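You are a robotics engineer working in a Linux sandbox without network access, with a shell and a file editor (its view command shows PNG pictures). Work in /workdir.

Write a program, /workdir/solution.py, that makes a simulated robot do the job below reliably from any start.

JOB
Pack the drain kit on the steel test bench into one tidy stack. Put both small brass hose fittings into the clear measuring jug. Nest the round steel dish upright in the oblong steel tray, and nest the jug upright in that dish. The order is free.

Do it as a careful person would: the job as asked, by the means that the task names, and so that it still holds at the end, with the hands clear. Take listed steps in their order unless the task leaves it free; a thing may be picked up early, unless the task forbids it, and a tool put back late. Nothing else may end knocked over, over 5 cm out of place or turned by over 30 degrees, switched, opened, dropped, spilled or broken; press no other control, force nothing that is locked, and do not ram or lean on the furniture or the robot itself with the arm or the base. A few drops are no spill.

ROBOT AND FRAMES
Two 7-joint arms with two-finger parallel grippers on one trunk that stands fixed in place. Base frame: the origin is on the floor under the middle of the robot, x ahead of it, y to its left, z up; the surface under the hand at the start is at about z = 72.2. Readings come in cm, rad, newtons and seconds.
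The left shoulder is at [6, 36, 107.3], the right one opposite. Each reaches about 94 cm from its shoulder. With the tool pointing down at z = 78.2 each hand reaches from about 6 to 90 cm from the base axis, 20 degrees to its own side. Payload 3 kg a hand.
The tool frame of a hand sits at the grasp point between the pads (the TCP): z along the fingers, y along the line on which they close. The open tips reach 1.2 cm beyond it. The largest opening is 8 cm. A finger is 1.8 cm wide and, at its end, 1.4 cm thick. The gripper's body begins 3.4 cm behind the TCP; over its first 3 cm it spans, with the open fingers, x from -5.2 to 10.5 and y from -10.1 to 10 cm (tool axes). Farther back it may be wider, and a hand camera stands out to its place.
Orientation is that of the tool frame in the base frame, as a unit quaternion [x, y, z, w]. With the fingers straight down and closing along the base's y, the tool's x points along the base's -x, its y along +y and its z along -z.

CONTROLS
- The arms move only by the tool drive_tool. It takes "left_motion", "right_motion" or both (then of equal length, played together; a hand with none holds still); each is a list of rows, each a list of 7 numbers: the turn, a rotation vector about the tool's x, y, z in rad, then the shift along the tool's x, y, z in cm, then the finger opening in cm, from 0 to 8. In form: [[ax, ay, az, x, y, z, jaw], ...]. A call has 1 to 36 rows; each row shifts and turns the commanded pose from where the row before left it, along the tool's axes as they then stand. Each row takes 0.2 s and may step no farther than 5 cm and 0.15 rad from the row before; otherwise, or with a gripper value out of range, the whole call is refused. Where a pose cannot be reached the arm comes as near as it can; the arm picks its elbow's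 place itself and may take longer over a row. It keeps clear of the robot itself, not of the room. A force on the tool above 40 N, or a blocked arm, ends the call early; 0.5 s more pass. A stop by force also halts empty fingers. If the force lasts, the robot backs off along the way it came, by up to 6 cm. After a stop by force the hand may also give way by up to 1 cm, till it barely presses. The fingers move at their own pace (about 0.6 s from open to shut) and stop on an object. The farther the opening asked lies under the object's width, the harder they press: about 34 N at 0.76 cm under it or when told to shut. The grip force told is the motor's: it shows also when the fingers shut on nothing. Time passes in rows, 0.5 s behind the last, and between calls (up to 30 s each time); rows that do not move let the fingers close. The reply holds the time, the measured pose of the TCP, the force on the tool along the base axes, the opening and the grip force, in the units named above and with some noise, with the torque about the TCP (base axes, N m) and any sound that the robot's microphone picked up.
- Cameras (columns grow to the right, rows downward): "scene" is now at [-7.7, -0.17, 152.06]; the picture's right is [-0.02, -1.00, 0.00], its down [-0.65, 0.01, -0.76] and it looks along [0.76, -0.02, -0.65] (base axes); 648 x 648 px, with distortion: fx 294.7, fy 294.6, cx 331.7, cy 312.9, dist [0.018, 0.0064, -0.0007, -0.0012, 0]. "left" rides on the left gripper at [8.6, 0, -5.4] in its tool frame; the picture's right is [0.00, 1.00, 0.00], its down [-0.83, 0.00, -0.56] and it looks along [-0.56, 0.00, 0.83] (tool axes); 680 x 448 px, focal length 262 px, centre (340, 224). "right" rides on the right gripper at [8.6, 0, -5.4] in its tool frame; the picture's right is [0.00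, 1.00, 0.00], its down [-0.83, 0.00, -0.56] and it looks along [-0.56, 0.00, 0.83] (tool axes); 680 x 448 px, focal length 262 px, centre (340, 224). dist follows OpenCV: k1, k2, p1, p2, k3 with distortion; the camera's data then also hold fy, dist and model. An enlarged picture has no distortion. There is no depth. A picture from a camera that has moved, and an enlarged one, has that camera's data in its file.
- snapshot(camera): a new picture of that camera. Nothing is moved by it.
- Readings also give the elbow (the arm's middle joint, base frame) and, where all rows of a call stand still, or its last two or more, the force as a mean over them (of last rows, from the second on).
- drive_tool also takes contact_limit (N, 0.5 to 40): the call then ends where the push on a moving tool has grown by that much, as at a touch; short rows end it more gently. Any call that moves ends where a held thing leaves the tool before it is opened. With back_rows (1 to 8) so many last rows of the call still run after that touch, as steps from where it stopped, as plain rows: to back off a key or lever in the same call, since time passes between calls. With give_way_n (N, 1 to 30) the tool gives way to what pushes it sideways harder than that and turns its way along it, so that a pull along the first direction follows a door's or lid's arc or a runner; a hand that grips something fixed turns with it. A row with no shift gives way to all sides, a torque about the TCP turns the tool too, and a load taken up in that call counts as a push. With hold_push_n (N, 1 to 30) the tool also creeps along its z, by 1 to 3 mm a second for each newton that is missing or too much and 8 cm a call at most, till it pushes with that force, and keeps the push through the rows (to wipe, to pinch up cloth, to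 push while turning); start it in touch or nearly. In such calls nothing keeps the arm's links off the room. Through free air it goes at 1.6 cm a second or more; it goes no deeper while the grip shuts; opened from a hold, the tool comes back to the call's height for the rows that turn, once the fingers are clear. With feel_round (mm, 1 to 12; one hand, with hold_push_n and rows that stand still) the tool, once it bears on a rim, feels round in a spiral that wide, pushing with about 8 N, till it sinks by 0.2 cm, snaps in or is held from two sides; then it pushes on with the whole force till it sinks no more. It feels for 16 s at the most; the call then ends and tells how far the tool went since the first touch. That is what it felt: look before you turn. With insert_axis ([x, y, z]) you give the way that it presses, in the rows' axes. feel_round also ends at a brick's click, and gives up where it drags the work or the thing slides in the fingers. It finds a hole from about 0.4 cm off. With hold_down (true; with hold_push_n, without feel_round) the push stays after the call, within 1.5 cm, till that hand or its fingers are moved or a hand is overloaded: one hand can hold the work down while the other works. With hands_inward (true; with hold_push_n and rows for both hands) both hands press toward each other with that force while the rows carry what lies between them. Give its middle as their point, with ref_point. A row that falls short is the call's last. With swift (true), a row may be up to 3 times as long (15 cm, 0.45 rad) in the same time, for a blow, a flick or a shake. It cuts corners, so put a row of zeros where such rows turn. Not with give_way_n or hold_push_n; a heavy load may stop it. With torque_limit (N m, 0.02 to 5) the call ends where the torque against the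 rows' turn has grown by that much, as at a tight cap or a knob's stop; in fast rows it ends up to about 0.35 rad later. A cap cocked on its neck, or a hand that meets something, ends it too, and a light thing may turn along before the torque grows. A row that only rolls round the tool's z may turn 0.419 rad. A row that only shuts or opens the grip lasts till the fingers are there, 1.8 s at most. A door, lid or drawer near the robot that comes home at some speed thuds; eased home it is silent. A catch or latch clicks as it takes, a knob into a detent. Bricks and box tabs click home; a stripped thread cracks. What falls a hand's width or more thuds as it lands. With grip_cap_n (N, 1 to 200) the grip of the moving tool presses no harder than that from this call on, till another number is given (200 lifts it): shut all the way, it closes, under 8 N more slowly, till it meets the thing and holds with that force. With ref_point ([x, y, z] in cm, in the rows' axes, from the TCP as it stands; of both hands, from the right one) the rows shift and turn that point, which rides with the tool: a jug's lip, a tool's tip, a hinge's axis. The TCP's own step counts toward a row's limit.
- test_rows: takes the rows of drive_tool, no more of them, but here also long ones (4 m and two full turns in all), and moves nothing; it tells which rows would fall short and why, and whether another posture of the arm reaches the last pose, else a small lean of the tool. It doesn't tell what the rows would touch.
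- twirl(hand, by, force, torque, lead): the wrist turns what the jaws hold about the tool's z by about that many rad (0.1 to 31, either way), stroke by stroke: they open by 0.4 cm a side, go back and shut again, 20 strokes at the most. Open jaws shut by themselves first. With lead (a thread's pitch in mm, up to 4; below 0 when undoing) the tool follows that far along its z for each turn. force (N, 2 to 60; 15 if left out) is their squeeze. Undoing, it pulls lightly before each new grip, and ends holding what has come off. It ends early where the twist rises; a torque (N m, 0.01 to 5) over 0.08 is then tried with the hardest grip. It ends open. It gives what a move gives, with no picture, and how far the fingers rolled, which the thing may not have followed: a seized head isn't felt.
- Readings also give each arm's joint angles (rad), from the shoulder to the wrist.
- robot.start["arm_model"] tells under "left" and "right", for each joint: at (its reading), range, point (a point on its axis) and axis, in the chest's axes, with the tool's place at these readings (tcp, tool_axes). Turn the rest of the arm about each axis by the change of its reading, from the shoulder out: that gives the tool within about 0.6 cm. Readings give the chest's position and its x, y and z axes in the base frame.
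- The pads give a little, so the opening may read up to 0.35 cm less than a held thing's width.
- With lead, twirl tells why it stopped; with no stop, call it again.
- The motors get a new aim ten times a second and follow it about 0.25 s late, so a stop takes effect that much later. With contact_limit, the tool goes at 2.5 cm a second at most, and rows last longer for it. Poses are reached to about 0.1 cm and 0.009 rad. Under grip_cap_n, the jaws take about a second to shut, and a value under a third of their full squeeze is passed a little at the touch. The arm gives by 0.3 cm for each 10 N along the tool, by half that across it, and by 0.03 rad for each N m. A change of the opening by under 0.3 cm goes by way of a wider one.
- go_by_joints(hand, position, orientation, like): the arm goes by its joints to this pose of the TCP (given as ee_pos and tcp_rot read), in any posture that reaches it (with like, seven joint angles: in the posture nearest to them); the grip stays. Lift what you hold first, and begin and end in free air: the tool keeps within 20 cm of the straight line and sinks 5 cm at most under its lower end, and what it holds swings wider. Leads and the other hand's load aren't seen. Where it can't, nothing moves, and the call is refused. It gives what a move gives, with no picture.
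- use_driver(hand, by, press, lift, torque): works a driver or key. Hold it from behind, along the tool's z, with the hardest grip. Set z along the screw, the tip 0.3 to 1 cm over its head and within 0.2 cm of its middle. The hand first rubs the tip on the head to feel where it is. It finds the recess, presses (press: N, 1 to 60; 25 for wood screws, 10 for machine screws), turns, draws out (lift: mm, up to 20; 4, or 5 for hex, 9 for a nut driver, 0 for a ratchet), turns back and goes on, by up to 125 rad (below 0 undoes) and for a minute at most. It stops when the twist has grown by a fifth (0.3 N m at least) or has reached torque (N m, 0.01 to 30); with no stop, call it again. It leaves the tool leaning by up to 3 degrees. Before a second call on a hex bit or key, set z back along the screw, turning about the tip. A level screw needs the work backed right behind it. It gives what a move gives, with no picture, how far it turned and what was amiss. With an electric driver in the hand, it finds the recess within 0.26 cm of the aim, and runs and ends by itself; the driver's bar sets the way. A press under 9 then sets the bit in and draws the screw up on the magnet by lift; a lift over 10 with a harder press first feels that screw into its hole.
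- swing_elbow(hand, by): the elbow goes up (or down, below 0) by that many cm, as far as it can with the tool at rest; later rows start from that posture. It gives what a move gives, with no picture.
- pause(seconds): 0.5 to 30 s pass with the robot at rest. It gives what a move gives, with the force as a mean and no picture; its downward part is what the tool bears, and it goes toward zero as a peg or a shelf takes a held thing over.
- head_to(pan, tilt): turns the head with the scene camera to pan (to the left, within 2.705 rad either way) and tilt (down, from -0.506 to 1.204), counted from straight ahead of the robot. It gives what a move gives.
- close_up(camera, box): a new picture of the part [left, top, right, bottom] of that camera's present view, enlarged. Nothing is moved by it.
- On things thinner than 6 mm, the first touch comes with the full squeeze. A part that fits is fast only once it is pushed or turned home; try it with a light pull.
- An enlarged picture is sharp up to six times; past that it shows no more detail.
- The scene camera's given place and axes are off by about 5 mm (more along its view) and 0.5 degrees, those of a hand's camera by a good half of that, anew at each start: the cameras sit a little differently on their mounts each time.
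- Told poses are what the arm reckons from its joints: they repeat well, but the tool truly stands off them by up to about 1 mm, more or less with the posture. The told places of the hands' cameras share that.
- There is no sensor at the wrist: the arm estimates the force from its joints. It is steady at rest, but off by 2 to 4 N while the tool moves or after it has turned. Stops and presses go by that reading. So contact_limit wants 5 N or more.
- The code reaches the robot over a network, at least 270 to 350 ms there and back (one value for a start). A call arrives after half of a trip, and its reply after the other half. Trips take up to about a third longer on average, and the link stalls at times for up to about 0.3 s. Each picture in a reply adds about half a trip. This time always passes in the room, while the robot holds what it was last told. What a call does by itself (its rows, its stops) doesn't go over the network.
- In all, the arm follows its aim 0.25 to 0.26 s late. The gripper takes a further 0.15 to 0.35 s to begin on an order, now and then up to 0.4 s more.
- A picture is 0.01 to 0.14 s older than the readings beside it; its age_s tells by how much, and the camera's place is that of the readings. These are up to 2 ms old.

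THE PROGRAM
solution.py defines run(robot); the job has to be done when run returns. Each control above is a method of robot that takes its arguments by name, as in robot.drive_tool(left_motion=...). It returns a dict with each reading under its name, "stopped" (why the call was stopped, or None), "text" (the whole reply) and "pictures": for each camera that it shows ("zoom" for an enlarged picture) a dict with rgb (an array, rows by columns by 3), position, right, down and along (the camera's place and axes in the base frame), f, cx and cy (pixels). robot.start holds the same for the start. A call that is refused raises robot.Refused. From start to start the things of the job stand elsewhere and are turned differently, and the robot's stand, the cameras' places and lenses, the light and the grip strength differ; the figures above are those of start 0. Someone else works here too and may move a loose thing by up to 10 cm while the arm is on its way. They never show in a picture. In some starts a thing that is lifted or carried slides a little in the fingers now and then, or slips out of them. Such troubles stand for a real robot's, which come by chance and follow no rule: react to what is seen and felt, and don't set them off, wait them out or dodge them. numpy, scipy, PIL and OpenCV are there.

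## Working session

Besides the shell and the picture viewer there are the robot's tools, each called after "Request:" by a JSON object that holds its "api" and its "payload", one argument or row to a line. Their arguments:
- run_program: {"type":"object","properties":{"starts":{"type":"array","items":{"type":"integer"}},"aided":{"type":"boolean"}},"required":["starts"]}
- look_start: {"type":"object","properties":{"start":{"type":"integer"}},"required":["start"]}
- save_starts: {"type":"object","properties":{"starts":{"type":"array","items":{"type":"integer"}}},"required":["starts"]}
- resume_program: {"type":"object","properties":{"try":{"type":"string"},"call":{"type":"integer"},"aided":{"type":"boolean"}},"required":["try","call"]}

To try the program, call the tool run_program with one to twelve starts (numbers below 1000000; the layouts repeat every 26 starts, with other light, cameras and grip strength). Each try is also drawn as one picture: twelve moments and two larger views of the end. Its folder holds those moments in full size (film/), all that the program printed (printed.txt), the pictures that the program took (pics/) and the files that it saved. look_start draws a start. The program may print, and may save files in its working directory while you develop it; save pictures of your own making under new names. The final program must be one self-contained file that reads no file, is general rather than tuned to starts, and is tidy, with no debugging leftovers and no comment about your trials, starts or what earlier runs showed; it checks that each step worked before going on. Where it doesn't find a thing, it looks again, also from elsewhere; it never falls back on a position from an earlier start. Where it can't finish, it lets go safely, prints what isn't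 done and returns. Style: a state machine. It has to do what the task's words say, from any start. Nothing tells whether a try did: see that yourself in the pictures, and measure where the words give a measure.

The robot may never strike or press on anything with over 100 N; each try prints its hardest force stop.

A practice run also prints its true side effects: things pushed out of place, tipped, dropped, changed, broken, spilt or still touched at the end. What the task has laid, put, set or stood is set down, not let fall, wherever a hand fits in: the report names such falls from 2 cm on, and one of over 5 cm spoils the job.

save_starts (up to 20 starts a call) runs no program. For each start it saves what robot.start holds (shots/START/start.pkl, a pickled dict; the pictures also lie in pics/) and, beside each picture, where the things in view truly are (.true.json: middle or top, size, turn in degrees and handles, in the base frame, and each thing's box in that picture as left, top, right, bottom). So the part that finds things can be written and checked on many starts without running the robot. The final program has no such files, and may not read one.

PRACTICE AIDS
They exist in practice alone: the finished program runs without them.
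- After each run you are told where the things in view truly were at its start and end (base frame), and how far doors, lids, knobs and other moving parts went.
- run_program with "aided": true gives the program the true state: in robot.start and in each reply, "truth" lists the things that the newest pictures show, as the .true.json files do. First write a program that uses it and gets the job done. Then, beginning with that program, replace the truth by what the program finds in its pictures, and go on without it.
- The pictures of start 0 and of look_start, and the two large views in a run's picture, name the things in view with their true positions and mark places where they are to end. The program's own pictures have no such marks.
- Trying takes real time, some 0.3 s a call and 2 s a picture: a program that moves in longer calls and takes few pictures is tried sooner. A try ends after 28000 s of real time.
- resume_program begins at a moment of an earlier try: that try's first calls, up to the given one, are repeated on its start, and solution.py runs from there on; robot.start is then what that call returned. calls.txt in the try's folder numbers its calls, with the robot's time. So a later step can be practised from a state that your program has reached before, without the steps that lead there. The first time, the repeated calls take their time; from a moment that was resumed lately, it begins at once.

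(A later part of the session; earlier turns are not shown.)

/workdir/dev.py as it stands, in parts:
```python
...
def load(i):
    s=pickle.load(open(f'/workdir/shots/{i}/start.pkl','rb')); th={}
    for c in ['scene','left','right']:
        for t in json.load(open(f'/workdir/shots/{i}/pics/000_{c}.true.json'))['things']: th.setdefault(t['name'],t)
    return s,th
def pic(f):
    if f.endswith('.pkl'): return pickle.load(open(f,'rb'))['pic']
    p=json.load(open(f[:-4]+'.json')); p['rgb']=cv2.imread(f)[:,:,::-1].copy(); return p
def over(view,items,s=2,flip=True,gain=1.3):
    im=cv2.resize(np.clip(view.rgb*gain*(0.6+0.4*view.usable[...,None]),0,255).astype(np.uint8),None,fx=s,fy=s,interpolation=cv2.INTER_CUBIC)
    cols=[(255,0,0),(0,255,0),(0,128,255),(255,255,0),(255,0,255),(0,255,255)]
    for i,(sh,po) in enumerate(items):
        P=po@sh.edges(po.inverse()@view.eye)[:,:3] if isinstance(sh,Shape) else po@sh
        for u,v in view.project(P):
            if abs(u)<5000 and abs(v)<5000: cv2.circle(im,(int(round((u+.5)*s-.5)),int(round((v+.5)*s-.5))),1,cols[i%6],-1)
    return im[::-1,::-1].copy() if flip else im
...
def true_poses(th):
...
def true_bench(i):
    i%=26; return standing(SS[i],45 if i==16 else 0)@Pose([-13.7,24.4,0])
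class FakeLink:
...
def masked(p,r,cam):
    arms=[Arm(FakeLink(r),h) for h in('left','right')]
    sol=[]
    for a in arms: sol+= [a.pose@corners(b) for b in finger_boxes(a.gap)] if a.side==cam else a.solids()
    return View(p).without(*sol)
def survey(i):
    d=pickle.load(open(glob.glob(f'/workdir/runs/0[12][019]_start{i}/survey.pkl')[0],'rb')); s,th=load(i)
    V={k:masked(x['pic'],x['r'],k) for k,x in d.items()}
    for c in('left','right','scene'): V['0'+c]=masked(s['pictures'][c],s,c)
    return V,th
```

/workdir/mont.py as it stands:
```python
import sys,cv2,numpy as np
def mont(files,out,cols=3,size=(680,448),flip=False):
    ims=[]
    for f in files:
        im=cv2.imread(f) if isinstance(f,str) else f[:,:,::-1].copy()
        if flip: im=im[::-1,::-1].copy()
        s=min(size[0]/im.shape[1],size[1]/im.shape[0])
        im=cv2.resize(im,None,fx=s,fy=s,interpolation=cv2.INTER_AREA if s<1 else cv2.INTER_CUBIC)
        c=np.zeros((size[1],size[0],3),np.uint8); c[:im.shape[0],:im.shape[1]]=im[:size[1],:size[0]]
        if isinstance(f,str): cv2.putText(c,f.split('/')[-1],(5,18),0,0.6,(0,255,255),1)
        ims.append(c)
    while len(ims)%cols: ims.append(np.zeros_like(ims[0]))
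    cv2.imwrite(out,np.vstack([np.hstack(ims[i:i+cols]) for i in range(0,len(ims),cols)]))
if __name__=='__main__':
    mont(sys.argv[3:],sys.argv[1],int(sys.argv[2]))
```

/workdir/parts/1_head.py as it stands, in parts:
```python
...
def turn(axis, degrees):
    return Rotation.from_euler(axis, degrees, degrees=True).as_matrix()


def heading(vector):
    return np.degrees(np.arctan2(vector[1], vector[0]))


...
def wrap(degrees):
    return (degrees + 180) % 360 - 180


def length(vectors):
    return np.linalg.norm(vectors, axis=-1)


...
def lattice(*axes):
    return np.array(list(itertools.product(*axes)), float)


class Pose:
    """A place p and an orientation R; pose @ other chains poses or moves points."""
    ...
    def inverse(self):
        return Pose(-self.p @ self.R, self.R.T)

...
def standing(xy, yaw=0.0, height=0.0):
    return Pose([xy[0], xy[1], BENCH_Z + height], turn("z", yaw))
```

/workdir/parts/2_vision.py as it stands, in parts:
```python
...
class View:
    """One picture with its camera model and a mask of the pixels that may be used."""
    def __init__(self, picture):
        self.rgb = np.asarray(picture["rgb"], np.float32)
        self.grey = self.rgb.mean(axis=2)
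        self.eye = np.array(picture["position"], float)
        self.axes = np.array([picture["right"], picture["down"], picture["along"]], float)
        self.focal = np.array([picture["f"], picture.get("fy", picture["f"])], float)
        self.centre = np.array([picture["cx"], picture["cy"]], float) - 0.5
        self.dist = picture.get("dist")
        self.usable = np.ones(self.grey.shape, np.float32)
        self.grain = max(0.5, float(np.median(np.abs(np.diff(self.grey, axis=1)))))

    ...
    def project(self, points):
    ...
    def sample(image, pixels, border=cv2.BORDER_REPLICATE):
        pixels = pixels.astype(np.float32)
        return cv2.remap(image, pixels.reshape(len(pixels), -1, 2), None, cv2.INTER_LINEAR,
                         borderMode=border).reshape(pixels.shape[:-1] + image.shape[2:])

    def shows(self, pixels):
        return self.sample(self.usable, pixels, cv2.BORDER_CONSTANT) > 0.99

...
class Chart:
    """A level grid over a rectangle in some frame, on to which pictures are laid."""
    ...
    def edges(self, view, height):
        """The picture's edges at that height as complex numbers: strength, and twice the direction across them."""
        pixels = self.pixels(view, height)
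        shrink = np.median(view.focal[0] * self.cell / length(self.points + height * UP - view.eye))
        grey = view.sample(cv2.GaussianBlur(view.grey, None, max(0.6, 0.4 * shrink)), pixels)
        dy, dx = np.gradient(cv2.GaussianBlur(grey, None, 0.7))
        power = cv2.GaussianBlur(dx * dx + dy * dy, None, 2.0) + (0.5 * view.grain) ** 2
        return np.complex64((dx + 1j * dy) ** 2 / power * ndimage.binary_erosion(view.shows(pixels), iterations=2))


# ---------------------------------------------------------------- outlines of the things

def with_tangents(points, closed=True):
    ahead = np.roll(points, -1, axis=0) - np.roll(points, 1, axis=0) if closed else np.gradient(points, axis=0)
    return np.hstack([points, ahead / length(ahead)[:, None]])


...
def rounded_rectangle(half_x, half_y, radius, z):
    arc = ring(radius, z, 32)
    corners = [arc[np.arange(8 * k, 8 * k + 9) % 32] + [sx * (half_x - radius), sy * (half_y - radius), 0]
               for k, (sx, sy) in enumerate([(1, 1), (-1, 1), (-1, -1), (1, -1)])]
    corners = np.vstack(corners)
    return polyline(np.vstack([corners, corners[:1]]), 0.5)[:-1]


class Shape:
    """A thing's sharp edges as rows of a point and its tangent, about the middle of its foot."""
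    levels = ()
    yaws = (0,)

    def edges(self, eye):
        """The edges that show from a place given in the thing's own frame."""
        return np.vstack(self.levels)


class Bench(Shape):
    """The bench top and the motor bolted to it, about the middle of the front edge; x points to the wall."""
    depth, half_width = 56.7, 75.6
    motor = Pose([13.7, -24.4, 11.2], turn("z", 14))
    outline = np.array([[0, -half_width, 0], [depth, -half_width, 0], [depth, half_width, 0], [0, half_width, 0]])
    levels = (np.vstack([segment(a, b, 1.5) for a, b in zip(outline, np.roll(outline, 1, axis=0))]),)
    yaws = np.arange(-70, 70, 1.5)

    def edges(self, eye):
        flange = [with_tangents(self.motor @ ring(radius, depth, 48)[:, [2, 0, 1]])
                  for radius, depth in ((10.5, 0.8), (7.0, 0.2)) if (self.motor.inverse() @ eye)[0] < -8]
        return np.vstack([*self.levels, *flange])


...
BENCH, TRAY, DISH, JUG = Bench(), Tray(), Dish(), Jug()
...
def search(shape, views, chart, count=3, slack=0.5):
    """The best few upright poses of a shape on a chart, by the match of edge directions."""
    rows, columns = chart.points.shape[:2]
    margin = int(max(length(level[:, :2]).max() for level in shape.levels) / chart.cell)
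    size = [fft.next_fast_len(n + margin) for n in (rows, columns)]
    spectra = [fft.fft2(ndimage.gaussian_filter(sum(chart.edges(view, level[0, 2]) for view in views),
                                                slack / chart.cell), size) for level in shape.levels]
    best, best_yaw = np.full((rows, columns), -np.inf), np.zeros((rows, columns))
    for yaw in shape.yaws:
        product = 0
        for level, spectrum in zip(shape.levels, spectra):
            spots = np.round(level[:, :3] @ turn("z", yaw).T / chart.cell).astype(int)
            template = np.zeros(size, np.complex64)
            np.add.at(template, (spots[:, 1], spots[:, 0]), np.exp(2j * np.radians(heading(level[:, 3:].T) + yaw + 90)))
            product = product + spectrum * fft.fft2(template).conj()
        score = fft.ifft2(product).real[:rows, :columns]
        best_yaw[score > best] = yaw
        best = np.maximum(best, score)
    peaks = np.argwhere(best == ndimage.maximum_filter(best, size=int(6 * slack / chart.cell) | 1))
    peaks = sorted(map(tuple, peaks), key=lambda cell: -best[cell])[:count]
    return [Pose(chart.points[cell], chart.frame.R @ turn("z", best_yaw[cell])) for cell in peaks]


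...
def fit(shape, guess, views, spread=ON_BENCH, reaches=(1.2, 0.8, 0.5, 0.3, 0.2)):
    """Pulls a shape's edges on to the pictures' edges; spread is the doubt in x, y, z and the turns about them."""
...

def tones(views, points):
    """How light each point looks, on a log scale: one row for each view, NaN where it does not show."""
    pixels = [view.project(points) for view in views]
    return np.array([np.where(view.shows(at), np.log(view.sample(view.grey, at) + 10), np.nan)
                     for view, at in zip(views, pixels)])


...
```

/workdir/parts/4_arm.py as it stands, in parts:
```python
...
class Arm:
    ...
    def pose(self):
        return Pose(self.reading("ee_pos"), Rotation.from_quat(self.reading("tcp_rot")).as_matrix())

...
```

View /workdir/v/a.png

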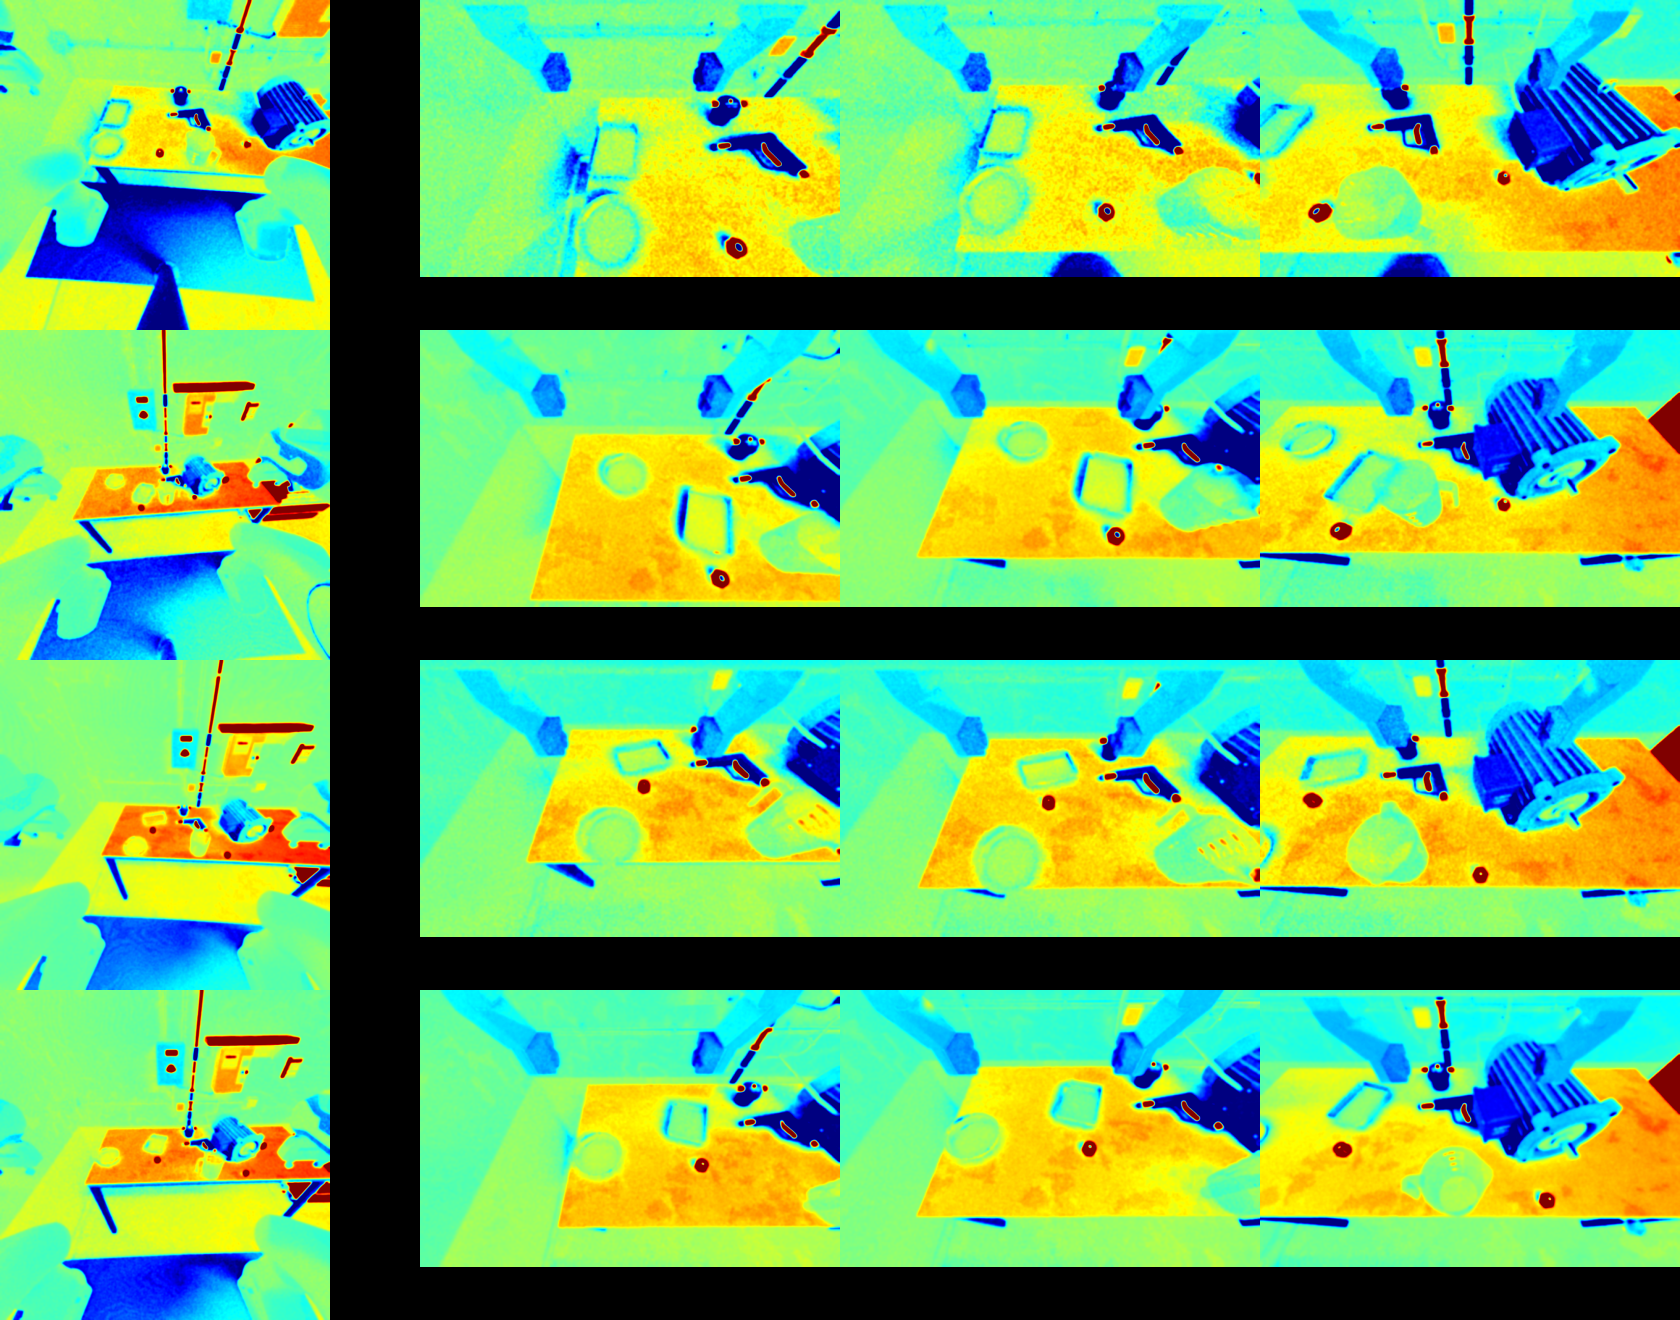

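```bash
cd /workdir && python3 - <<'E'
s=open('parts/2_vision.py').read()
s=s.replace('''        self.grey = self.rgb.mean(axis=2)
''','''        self.grey = self.rgb.mean(axis=2)
        red, green, blue = np.log(cv2.GaussianBlur(self.rgb, None, 1.2) + 8).transpose(2, 0, 1)
        self.warmth, self.redness = red - blue, red - green
''')
s=s.replace('''        return np.complex64((dx + 1j * dy) ** 2 / power * ndimage.binary_erosion(view.shows(pixels), iterations=2))
''','''        return np.complex64((dx + 1j * dy) ** 2 / power * ndimage.binary_erosion(view.shows(pixels), iterations=2))

    def warming(self, view, height):
        """Steps in the picture's warmth at that height, as complex numbers that point to the warmer side."""
        pixels = self.pixels(view, height)
        dy, dx = np.gradient(cv2.GaussianBlur(view.sample(view.warmth, pixels), None, 1.0))
        step = dx + 1j * dy
        return np.complex64(step / np.hypot(abs(step), 0.02) * ndimage.binary_erosion(view.shows(pixels), iterations=2))
''')
s=s.replace('''    levels = ()
    yaws = (0,)
''','''    levels = ()
    yaws = (0,)
    field, order = Chart.edges, 2
''')
s=s.replace('''    depth, half_width = 56.7, 75.6
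    motor = Pose([13.7, -24.4, 11.2], turn("z", 14))''','''    depth, half_width = 57.0, 76.0
    field, order = Chart.warming, 1
    motor = Pose([14.1, -24.8, 11.2], turn("z", 14))''')
s=s.replace("    yaws = np.arange(-70, 70, 1.5)","    yaws = range(-70, 71, 2)")
s=s.replace("sum(chart.edges(view, level[0, 2]) for view in views)","sum(type(shape).field(chart, view, level[0, 2]) for view in views)")
s=s.replace("np.exp(2j * np.radians(heading(level[:, 3:].T) + yaw + 90))","np.exp(1j * shape.order * np.radians(heading(level[:, 3:].T) + yaw + 90))")
open('parts/2_vision.py','w').write(s)
d=open('dev.py').read().replace("Pose([-13.7,24.4,0])","Pose([-14.1,24.8,0])"); open('dev.py','w').write(d)
E
cat > t6.py <<'E'
from dev import *
ch=Chart(standing((0, 0)), (-20, -140), (160, 160), 1.0)
for i in range(26):
    V,th=survey(i); tb=true_bench(i); o=[]
    for keys in (['scene'],['scene','0left','0right'],['scene','left','right']):
        t=time.time(); g=search(BENCH,[V[k] for k in keys],ch,1,1.0)[0]; e=tb.inverse()@g
        o.append(f"{e.p[:2]} {e.yaw:.1f}".ljust(22))
    m=fit(BENCH,g,[V['left'],V['right']],(2,2,0.1,0.1,0.1,2),(2,1.5,1,0.7)); e=tb.inverse()@m.pose
    print(i,*o,e.p[:2],round(e.yaw,1),round(m.share,2),round(time.time()-t,1))
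E
time python3 t6.py
```

```text
0 [-57.9  -5. ] 0.0      [-57.9  -5. ] 0.0      [-56.9  -5. ] 0.0      [-57.15  -7.04] -0.1 0.53 0.9
1 [-56.9  -5. ] 0.0      [-56.9  -3. ] 0.0      [-56.9  -3. ] 0.0      [-57.24  -2.45] 0.0 0.67 0.9
2 [-55.9  -7. ] 0.0      [-56.9  -3. ] 0.0      [-56.9  -4. ] 0.0      [-57.29  -3.42] -0.1 0.59 0.9
3 [ 79.1 -65. ] 54.0     [ 39.1 -53. ] 28.0     [83.1 19. ] -70.0      [83.51 19.84] -70.3 0.16 0.9
4 [-57.9  -8. ] 0.0      [-56.9  -8. ] 0.0      [-56.9   5. ] 0.0      [-56.91   4.47] -0.3 0.49 0.8
5 [-57.9  10. ] 0.0      [ 59.1 -74. ] 42.0     [-56.9   9. ] 0.0      [-57.01   9.55] 0.6 0.33 0.7
6 [-55.9 -12. ] 2.0      [-56.9  -5. ] 0.0      [-56.9  -6. ] 0.0      [-57.03  -7.43] 0.2 0.48 0.9
7 [-57.9   7. ] 0.0      [-56.9   7. ] 0.0      [-56.9   7. ] 0.0      [-56.88   5.74] 0.2 0.38 1.0
8 [-57.9  -7. ] 0.0      [-56.9  -6. ] 0.0      [-56.9  -7. ] 0.0      [-56.91  -7.19] 0.0 0.48 0.9
9 [-58.9  33. ] 0.0      [-56.9  -3. ] 0.0      [-57.9  -3. ] 0.0      [-57.19  -0.9 ] 0.2 0.51 0.9
10 [-55.9   2. ] 0.0      [-56.9   3. ] 0.0      [-56.9   2. ] 0.0      [-57.23   1.82] 0.0 0.63 0.9
11 [-58.9   8. ] 0.0      [-57.9  10. ] 0.0      [-57.9   9. ] 0.0      [-57.13   9.04] -0.0 0.42 0.8
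12 [-54.9  -3. ] 0.0      [-55.9   3. ] 0.0      [-55.9   3. ] 0.0      [-56.74   2.63] -0.1 0.4 0.8
13 [-56.9  31. ] 2.0      [-56.9  33. ] 0.0      [-56.9  32. ] 0.0      [-57.19  33.66] 0.3 0.47 0.9
14 [-57.9   6. ] 0.0      [-56.9   8. ] 0.0      [-56.9   5. ] 0.0      [-57.04   3.74] 0.0 0.63 0.9
15 [-56.9  -4. ] 0.0      [-56.9  -4. ] 0.0      [-56.9  -4. ] 0.0      [-57.23  -3.31] -0.1 0.59 0.9
16 [-4.99 -3.59] 1.0      [101.07   3.48] -105.0 [-56.61  12.68] -1.0   [-57.    12.67] -0.1 0.55 0.8
17 [-56.9  -7. ] 0.0      [62.1 79. ] -4.0       [-56.9  -7. ] 0.0      [-56.91  -6.84] -0.3 0.6 0.8
18 [-57.9  -6. ] 0.0      [-57.9  11. ] 0.0      [-57.9  -5. ] 0.0      [-57.2   -7.15] -0.0 0.62 0.9
19 [-56.9 -13. ] 0.0      [-56.9  -6. ] 0.0      [-56.9 -13. ] 0.0      [-56.72 -13.5 ] 0.2 0.3 0.7
20 [-56.9  -5. ] 0.0      [-56.9  -4. ] 0.0      [-56.9  -4. ] 0.0      [-57.23  -6.61] -0.1 0.64 1.0
21 [-57.9  34. ] 0.0      [-56.9  34. ] 0.0      [-56.9   4. ] 0.0      [-57.16   3.56] -0.2 0.57 0.9
22 [-56.9   8. ] 0.0      [-56.9   2. ] 0.0      [-56.9   8. ] 0.0      [-56.99   8.14] -0.4 0.31 0.9
23 [-55.9   7. ] 0.0      [ 57.1 -73. ] 42.0     [-55.9   7. ] 0.0      [-57.1   6.6] 0.1 0.25 0.9
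24 [-55.9  -3. ] 0.0      [-56.9   4. ] 0.0      [-56.9   8. ] 0.0      [-56.99   8.75] -0.1 0.64 0.9
25 [-57.9  -2. ] 0.0      [-57.9  -2. ] 0.0      [-57.9   4. ] 0.0      [-57.24   3.52] -0.0 0.55 0.9
real	1m14.106s
user	1m11.781s
sys	0m0.979s
```

```bash
cd /workdir && sed -i 's/zip(outline, np.roll(outline, 1, axis=0))/zip(outline, np.roll(outline, -1, axis=0))/' parts/2_vision.py && python3 t6.py
```

```text
0 [-0.9  0. ] 0.0        [-0.9 -1. ] 0.0        [ 0.1 -1. ] 0.0        [-0.1  -0.21] -0.1 0.41 1.0
1 [1.1 0. ] 0.0          [0.1 0. ] 0.0          [0.1 0. ] 0.0          [-0.26 -0.12] -0.1 0.48 1.0
2 [ 1.1 -1. ] 0.0        [ 0.1 -0. ] 0.0        [ 1.1 -0. ] 0.0        [-0.24  0.1 ] -0.1 0.52 1.0
3 [ 2.1 66. ] 0.0        [ 0.1 66. ] 2.0        [ 1.1 71. ] 0.0        [ 0.21 71.46] -0.3 0.37 1.0
4 [-0.9 -1. ] 0.0        [ 0.1 -0. ] 0.0        [ 0.1 -0. ] 0.0        [0.13 0.08] -0.3 0.46 1.0
5 [ 0.1 -1. ] 0.0        [ 0.1 -0. ] 0.0        [ 0.1 -0. ] 0.0        [ 0.53 -0.03] 0.0 0.38 1.1
6 [0.1 1. ] 0.0          [0.1 0. ] 0.0          [0.1 0. ] 0.0          [-0.09  0.56] 0.1 0.41 1.0
7 [-0.9 -1. ] 0.0        [ 0.1 -1. ] 0.0        [ 0.1 -1. ] 0.0        [ 0.11 -0.32] 0.1 0.4 1.1
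8 [-0.9 -1. ] 0.0        [ 0.1 -1. ] 0.0        [ 0.1 -1. ] 0.0        [ 0.14 -0.12] -0.0 0.5 0.9
9 [-0.9 -0. ] 0.0        [-0.9 -0. ] 0.0        [-0.9 -0. ] 0.0        [-0.15  0.05] 0.2 0.48 1.0
10 [ 1.1 -1. ] 0.0        [ 1.1 -0. ] 0.0        [ 0.1 -0. ] 0.0        [-0.21 -0.58] 0.0 0.39 1.0
11 [-1.9 -1. ] 0.0        [-0.9 -0. ] 0.0        [-0.9 -0. ] 0.0        [-0.15 -0.29] 0.1 0.42 1.0
12 [ 2.1 -0. ] 0.0        [ 1.1 -0. ] 0.0        [ 1.1 -0. ] 0.0        [ 0.42 -0.53] 0.2 0.41 0.9
13 [1.1 1. ] 0.0          [0.1 1. ] 0.0          [0.1 1. ] 0.0          [-0.18  0.51] -0.2 0.44 1.0
14 [-0.9 -0. ] 0.0        [ 0.1 -0. ] 0.0        [ 0.1 -0. ] 0.0        [-0.01  0.03] 0.0 0.51 1.0
15 [0.1 2. ] 0.0          [0.1 0. ] 0.0          [0.1 1. ] 0.0          [-0.2  -0.39] -0.1 0.52 1.0
16 [ -0.04 -46.72] 1.0    [  0.66 -46.01] 1.0    [-0.04  1.36] -1.0     [-0.02  0.2 ] -0.1 0.48 1.0
17 [0.1 1. ] 0.0          [ 0.1 -0. ] 0.0        [ 0.1 -0. ] 0.0        [ 0.18 -0.11] -0.2 0.52 0.9
18 [-0.9 -1. ] 0.0        [0.1 0. ] 0.0          [0.1 0. ] 0.0          [-0.16 -0.1 ] 0.2 0.49 1.1
19 [ 0.1 -1. ] 0.0        [0.1 0. ] 0.0          [ 0.1 -1. ] 0.0        [ 0.33 -0.44] 0.5 0.38 1.0
20 [0.1 0. ] 0.0          [0.1 0. ] 0.0          [0.1 0. ] 0.0          [-0.23  0.32] -0.2 0.53 1.0
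21 [-0.9 -0. ] 0.0        [ 0.1 -0. ] 0.0        [ 0.1 -0. ] 0.0        [-0.22 -0.29] -0.2 0.51 1.0
22 [0.1 1. ] 0.0          [ 0.1 -0. ] 0.0        [ 0.1 -0. ] 0.0        [ 0.08 -0.41] -0.3 0.39 0.9
23 [ 1.1 -0. ] 0.0        [ 1.1 -0. ] 0.0        [ 1.1 -0. ] 0.0        [ 0.02 -0.17] 0.1 0.41 0.9
24 [ 1.1 -0. ] 0.0        [ 1.1 -0. ] 0.0        [ 1.1 -0. ] 0.0        [-0.02  0.29] -0.1 0.49 0.9
25 [-0.9 -1. ] 0.0        [ 0.1 -0. ] 0.0        [ 0.1 -0. ] 0.0        [-0.19 -0.34] 0.0 0.49 1.0
```

```bash
cd /workdir && python3 - <<'E'
s=open('parts/2_vision.py').read()
s=s.replace('''        return np.complex64(step / np.hypot(abs(step), 0.02) * ndimage.binary_erosion(view.shows(pixels), iterations=2))
''','''        return np.complex64(step / np.hypot(abs(step), 0.02) * ndimage.binary_erosion(view.shows(pixels), iterations=2))

    def coldness(self, view, height):
        """How much colder than its wide surroundings the picture is at that height, from -1 to 1."""
        pixels = self.pixels(view, height)
        warmth, shown = view.sample(view.warmth, pixels), np.float32(view.shows(pixels))
        around = [cv2.GaussianBlur(layer, None, 15 / self.cell) for layer in (warmth * shown, shown)]
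        return np.complex64(np.clip((around[0] / (around[1] + 1e-6) - warmth) / 0.15, -1, 1) * shown)
''')
s=s.replace('''    field, order = Chart.edges, 2
''','''
    def cues(self):
        """What a search goes by: rows at one height, the chart's field there, and the multiple of the direction."""
        return [(level, Chart.edges, 2) for level in self.levels]
''')
s=s.replace("    field, order = Chart.warming, 1\n","")
s=s.replace('''    yaws = range(-70, 71, 2)
''','''    yaws = range(-70, 71, 2)

    def cues(self):
        body = self.motor @ np.vstack([lattice(range(6, 28, 3), range(-6, 7, 3), [3]), lattice((9, 12, 15), (9, 12), [3])])
        return [(self.levels[0], Chart.warming, 1), (with_tangents(body), Chart.coldness, 0)]
''')
a=s.index("    spectra = [fft.fft2"); b=s.index("        score = fft.ifft2")
s=s[:a]+'''    cues = shape.cues()
    spectra = [fft.fft2(ndimage.gaussian_filter(sum(field(chart, view, level[0, 2]) for view in views),
                                                slack / chart.cell), size) for level, field, _ in cues]
    best, best_yaw = np.full((rows, columns), -np.inf), np.zeros((rows, columns))
    for yaw in shape.yaws:
        product = 0
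        for (level, _, multiple), spectrum in zip(cues, spectra):
            spots = np.round(level[:, :3] @ turn("z", yaw).T / chart.cell).astype(int)
            across = np.radians(heading(level[:, 3:].T) + yaw + 90)
            template = np.zeros(size, np.complex64)
            np.add.at(template, (spots[:, 1], spots[:, 0]), np.exp(1j * multiple * across))
            product = product + spectrum * fft.fft2(template).conj()
'''+s[b:]
s=s[:s.index("def tones(")].rstrip()+"\n"
open('parts/2_vision.py','w').write(s)
E
cat > t6.py <<'E'
from dev import *
ch=Chart(standing((0, 0)), (-20, -140), (160, 160), 1.0)
for i in range(46):
    s,th=load(i); tb=true_bench(i); o=[]
    g=search(BENCH,[masked(s['pictures'][c],s,c) for c in('left','right','scene')],ch,1,1.0)[0]; e=tb.inverse()@g
    o.append(f"{e.p[:2]} {e.yaw:.1f}".ljust(22))
    if i<26:
      V,th=survey(i)
      for keys in (['scene','0left','0right'],['scene','left','right']):
        t=time.time(); g=search(BENCH,[V[k] for k in keys],ch,1,1.0)[0]; e=tb.inverse()@g
        o.append(f"{e.p[:2]} {e.yaw:.1f}".ljust(22))
      m=fit(BENCH,g,[V['left'],V['right']],(2,2,0.1,0.1,0.1,2),(2,1.5,1,0.7)); e=tb.inverse()@m.pose
      o+=[e.p[:2],round(e.yaw,1),round(m.share,2)]
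    print(i,*o)
E
time python3 t6.py
```

```text
0 [-0.9  0. ] 0.0        [-0.9  0. ] 0.0        [0.1 0. ] 0.0          [-0.11 -0.21] -0.1 0.41
1 [0.1 0. ] 0.0          [0.1 0. ] 0.0          [0.1 0. ] 0.0          [-0.26 -0.12] -0.1 0.48
2 [0.1 1. ] 0.0          [ 0.1 -0. ] 0.0        [ 1.1 -0. ] 0.0        [-0.24  0.1 ] -0.1 0.52
3 [ 3.1 -1. ] 2.0        [ 3.1 -1. ] 2.0        [1.1 0. ] 0.0          [-0.    0.31] -0.2 0.51
4 [ 0.1 -0. ] 0.0        [ 0.1 -0. ] 0.0        [ 0.1 -0. ] 0.0        [0.13 0.08] -0.3 0.46
5 [ 0.1 -0. ] 0.0        [ 0.1 -1. ] 0.0        [ 0.1 -0. ] 0.0        [ 0.53 -0.03] 0.0 0.38
6 [0.1 0. ] 0.0          [0.1 0. ] 0.0          [0.1 0. ] 0.0          [-0.09  0.56] 0.1 0.41
7 [ 0.1 -0. ] 0.0        [ 0.1 -1. ] 0.0        [ 0.1 -0. ] 0.0        [ 0.09 -0.28] 0.1 0.4
8 [ 0.1 -1. ] 0.0        [ 0.1 -1. ] 0.0        [ 0.1 -1. ] 0.0        [ 0.14 -0.12] -0.0 0.5
9 [ 0.1 -0. ] 0.0        [-0.9 -0. ] 0.0        [-0.9 -0. ] 0.0        [-0.15  0.05] 0.2 0.48
10 [ 0.1 -0. ] 0.0        [ 0.1 -0. ] 0.0        [ 0.1 -0. ] 0.0        [-0.21 -0.58] 0.0 0.39
11 [-0.9 -0. ] 0.0        [-0.9 -0. ] 0.0        [-0.9 -0. ] 0.0        [-0.15 -0.29] 0.1 0.42
12 [ 1.1 -0. ] 0.0        [ 1.1 -0. ] 0.0        [ 1.1 -0. ] 0.0        [ 0.42 -0.53] 0.2 0.41
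13 [0.1 1. ] 0.0          [0.1 1. ] 0.0          [0.1 1. ] 0.0          [-0.18  0.51] -0.2 0.44
14 [ 0.1 -0. ] 0.0        [ 0.1 -0. ] 0.0        [ 0.1 -0. ] 0.0        [-0.01  0.03] 0.0 0.51
15 [0.1 0. ] 0.0          [0.1 0. ] 0.0          [0.1 1. ] 0.0          [-0.2  -0.39] -0.1 0.52
16 [0.66 6.31] -1.0       [ 0.66 -7.83] 1.0      [-0.04  7.02] -1.0     [0.   6.16] -0.1 0.41
17 [ 0.1 -0. ] 0.0        [ 0.1 -0. ] 0.0        [0.1 1. ] 0.0          [ 0.17 -0.11] -0.2 0.52
18 [0.1 0. ] 0.0          [0.1 0. ] 0.0          [0.1 0. ] 0.0          [-0.16 -0.1 ] 0.2 0.49
19 [0.1 0. ] 0.0          [0.1 0. ] 0.0          [0.1 0. ] 0.0          [ 0.32 -0.43] 0.5 0.38
20 [0.1 0. ] 0.0          [0.1 0. ] 0.0          [0.1 0. ] 0.0          [-0.23  0.32] -0.2 0.53
21 [ 0.1 -0. ] 0.0        [ 0.1 -0. ] 0.0        [ 0.1 -0. ] 0.0        [-0.22 -0.29] -0.2 0.51
22 [ 0.1 -0. ] 0.0        [ 0.1 -0. ] 0.0        [ 0.1 -0. ] 0.0        [ 0.08 -0.41] -0.3 0.39
23 [ 1.1 -0. ] 0.0        [ 1.1 -0. ] 0.0        [ 1.1 -0. ] 0.0        [ 0.02 -0.17] 0.1 0.41
24 [1.1 1. ] 0.0          [ 1.1 -0. ] 0.0        [1.1 1. ] 0.0          [-0.02  0.3 ] -0.1 0.49
25 [ 0.1 -0. ] 0.0        [ 0.1 -0. ] 0.0        [ 0.1 -0. ] 0.0        [-0.19 -0.34] 0.0 0.49
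26 [ 0.1 -1. ] 0.0       
27 [0.1 0. ] 0.0         
28 [ 1.1 -0. ] 0.0       
29 [ 1.1 -1. ] 0.0       
30 [ 0.1 -0. ] 0.0       
31 [ 0.1 -0. ] 0.0       
32 [0.1 0. ] 0.0         
33 [ 0.1 -0. ] 0.0       
34 [ 0.1 -1. ] 0.0       
35 [-0.9 -0. ] 0.0       
36 [ 0.1 -0. ] 0.0       
37 [ 0.1 -1. ] 0.0       
38 [ 0.1 -0. ] 0.0       
39 [0.1 1. ] 0.0         
40 [ 0.1 -0. ] 0.0       
41 [-0.9 -1. ] 0.0       
42 [-0.04  7.02] -1.0    
43 [ 0.1 -0. ] 0.0       
44 [0.1 0. ] 0.0         
45 [0.1 0. ] 0.0         
real	2m31.775s
user	2m21.718s
sys	0m1.782s
```

```bash
cd /workdir && cat > t7.py <<'E'
from dev import *
for i in range(26):
    V,th=survey(i); tb=true_bench(i); T=true_poses(th); views=[V['left'],V['right']]
    if i in(16,3,5):
        g=search(BENCH,views+[V['0scene']],Chart(standing((0, 0)), (-20, -140), (160, 160), 1.0),1,1.0)[0]
        ms=[fit(BENCH,g@Pose([0,d,0]),views,(2,3,0.1,0.1,0.1,2),(2.5,1.5,1,0.7)) for d in(-8,-4,0,4,8)]
        print([(round(float((tb.inverse()@m.pose).p[1]),1),round(m.share,2)) for m in ms])
    ch=Chart(tb,(-8,-84),(65,84),0.4); o=[]; t=time.time()
    for n,sh in(('tray',TRAY),('dish',DISH),('jug',JUG)):
        ms=[fit(sh,g,views) for g in search(sh,views,ch,4)]
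        ok=[length(m.pose.p-T[n].p)<1.5 for m in ms]
        k=ok.index(True) if any(ok) else -1
        bad=max([m.share for m,x in zip(ms,ok) if not x]+[0])
        e=ms[k].pose.p-T[n].p; dy=wrap((ms[k].pose.yaw-T[n].yaw)*(2 if n=='tray' else 1))/(2 if n=='tray' else 1) if n!='dish' else 0
        o.append(f"{n}#{k} {e[0]:5.2f} {e[1]:5.2f} {dy:5.1f} s{ms[k].share:.2f}/{bad:.2f} |")
    print(i,*o,round(time.time()-t,1))
E
time python3 t7.py
```

```text
0 tray#0 -0.39  0.13  -0.2 s0.41/0.34 | dish#0 -0.17 -0.27   0.0 s0.62/0.23 | jug#0 -0.19  0.21  -0.6 s0.33/0.22 | 3.4
1 tray#0 -0.44 -0.12  -0.1 s0.72/0.50 | dish#0 -0.39 -0.20   0.0 s0.75/0.20 | jug#0 -0.37 -0.00   0.5 s0.42/0.19 | 3.6
2 tray#0 -0.26  0.42  -0.0 s0.72/0.49 | dish#0 -0.26  0.32   0.0 s0.59/0.20 | jug#0 -0.11  0.16  -0.5 s0.43/0.23 | 3.3
[(-8.3, 0.49), (0.2, 0.52), (0.4, 0.52), (0.6, 0.53), (8.6, 0.51)]
3 tray#0 -0.57 -0.19   0.1 s0.53/0.48 | dish#0 -0.01 -0.15   0.0 s0.75/0.22 | jug#0 -0.16  0.34  -0.9 s0.33/0.18 | 3.2
4 tray#0  0.20  0.34   0.7 s0.70/0.43 | dish#0 -0.12  0.03   0.0 s0.65/0.22 | jug#0  0.15  0.37  -1.7 s0.41/0.21 | 3.2
[(-9.4, 0.32), (-0.1, 0.37), (-0.0, 0.38), (0.0, 0.4), (9.2, 0.33)]
5 tray#0 -0.45 -0.21  -0.1 s0.62/0.41 | dish#0  0.98  0.24   0.0 s0.47/0.24 | jug#0  0.63 -0.49   0.5 s0.41/0.20 | 3.3
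6 tray#0 -0.59  0.18   0.1 s0.36/0.51 | dish#0 -0.47 -0.06   0.0 s0.75/0.22 | jug#0 -0.09  0.27   1.1 s0.40/0.24 | 3.4
7 tray#0  0.29  0.16  -0.9 s0.45/0.52 | dish#0 -0.45  0.13   0.0 s0.57/0.18 | jug#0  0.24 -0.17   1.6 s0.23/0.21 | 3.3
8 tray#0  0.03 -0.30   0.6 s0.68/0.48 | dish#0  0.05 -0.10   0.0 s0.40/0.24 | jug#0 -0.04 -0.17   0.5 s0.39/0.22 | 3.2
9 tray#0 -0.46 -0.03   0.4 s0.54/0.51 | dish#0 -0.35  0.02   0.0 s0.60/0.18 | jug#0 -0.44 -0.19   1.1 s0.47/0.24 | 3.3
10 tray#0  0.07  0.50   0.2 s0.55/0.50 | dish#0 -0.37  0.36   0.0 s0.75/0.19 | jug#0 -0.05  0.37   1.0 s0.34/0.20 | 3.0
11 tray#0 -0.58  0.11  -0.7 s0.36/0.48 | dish#0 -0.40 -0.02   0.0 s0.52/0.20 | jug#0 -0.08  0.18   1.7 s0.36/0.24 | 3.3
12 tray#0  0.51  0.53   0.5 s0.49/0.42 | dish#0 -0.12 -0.40   0.0 s0.61/0.22 | jug#0  0.11 -0.23   0.1 s0.47/0.25 | 3.6
13 tray#-1 34.95 -15.19  84.6 s0.26/0.34 | dish#0  0.18  0.60   0.0 s0.49/0.22 | jug#0 -0.24 -0.27  -1.7 s0.43/0.19 | 3.4
14 tray#0 -0.03  0.25  -0.2 s0.57/0.42 | dish#0 -0.16  0.03   0.0 s0.76/0.20 | jug#0  0.01  0.24   0.4 s0.39/0.20 | 3.5
15 tray#0 -0.15 -0.20   0.0 s0.49/0.47 | dish#0  0.19  0.49   0.0 s0.55/0.20 | jug#0 -0.06  0.09   1.9 s0.42/0.22 | 3.5
[(0.2, 0.49), (0.2, 0.48), (6.2, 0.41), (9.7, 0.43), (14.8, 0.39)]
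16 tray#0 -0.22  0.51   0.3 s0.68/0.53 | dish#0 -0.38  0.15   0.0 s0.73/0.21 | jug#0 -0.12  0.48   0.4 s0.36/0.19 | 3.3
17 tray#0  0.05  0.05  -0.9 s0.60/0.51 | dish#0  0.29 -0.05   0.0 s0.73/0.20 | jug#0  0.23  0.22   2.0 s0.49/0.24 | 3.2
18 tray#0 -0.47  0.22  -0.1 s0.44/0.44 | dish#0 -0.58  0.14   0.0 s0.68/0.25 | jug#0 -0.27  0.14   1.1 s0.32/0.20 | 3.3
19 tray#1 -0.11 -0.24   0.3 s0.40/0.52 | dish#0 -0.33 -0.42   0.0 s0.77/0.20 | jug#0 -0.06 -0.19  -1.9 s0.25/0.20 | 3.3
20 tray#0  0.20  0.59  -0.3 s0.51/0.41 | dish#0 -0.07  0.49   0.0 s0.68/0.21 | jug#0 -0.08  0.46 -108.9 s0.28/0.21 | 3.2
21 tray#0  0.17 -0.61  -0.9 s0.58/0.42 | dish#0 -0.07 -0.20   0.0 s0.64/0.18 | jug#0 -0.04 -0.46  -0.1 s0.37/0.22 | 2.8
22 tray#0  0.16  0.21  -1.5 s0.39/0.47 | dish#0  0.12 -0.39   0.0 s0.67/0.19 | jug#0  0.12  0.09  -0.3 s0.32/0.19 | 3.5
23 tray#0  0.07 -0.19  -0.9 s0.42/0.36 | dish#0 -0.58 -0.09   0.0 s0.61/0.21 | jug#0 -0.02 -0.15   3.2 s0.31/0.22 | 3.4
24 tray#0  0.53 -0.04   0.1 s0.54/0.51 | dish#0  0.05  0.34   0.0 s0.47/0.21 | jug#0  0.11  0.04  -1.8 s0.38/0.21 | 3.4
25 tray#0 -0.33 -0.34  -0.7 s0.67/0.38 | dish#0 -0.01 -0.04   0.0 s0.60/0.22 | jug#0 -0.30 -0.50   1.9 s0.46/0.21 | 3.5
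real	1m44.865s
user	1m39.102s
sys	0m1.362s
```

```bash
cd /workdir && cat > /tmp/b.py <<'E'
from dev import *
ims=[]
for i,k in((13,'left'),(19,'left'),(6,'left'),(11,'left')):
    V,th=survey(i); T=true_poses(th); v=V[k]
    u=v.project(T['tray'].p+[0,0,2]); im=np.clip(v.rgb*1.4,0,255).astype(np.uint8)
    x,y=int(u[0]),int(u[1]); ims.append(im[max(0,y-70):y+70,max(0,x-90):x+90][::-1,::-1])
for n in('z_tray1','z_tray2'):
    v=View(pic(f'runs/003_start18/{n}.pkl')); T=true_poses(load(18)[1])
    m=fit(TRAY,T['tray'],[v]); print(m.pose.p-T['tray'].p,m.share)
    ims.append(np.clip(v.rgb*1.4,0,255).astype(np.uint8)[::-1,::-1])
    ims.append(over(v,[(TRAY,m.pose),(rounded_rectangle(6.2,8.7,1.2,0.3),m.pose)],1))
mont(ims,'v/a.png',4,(500,390))
E
python3 /tmp/b.py
```

```text
[-0.35  0.26  0.09] 0.8066623003940206
[-0.37  0.14 -0.29] 0.9509042284004393
```

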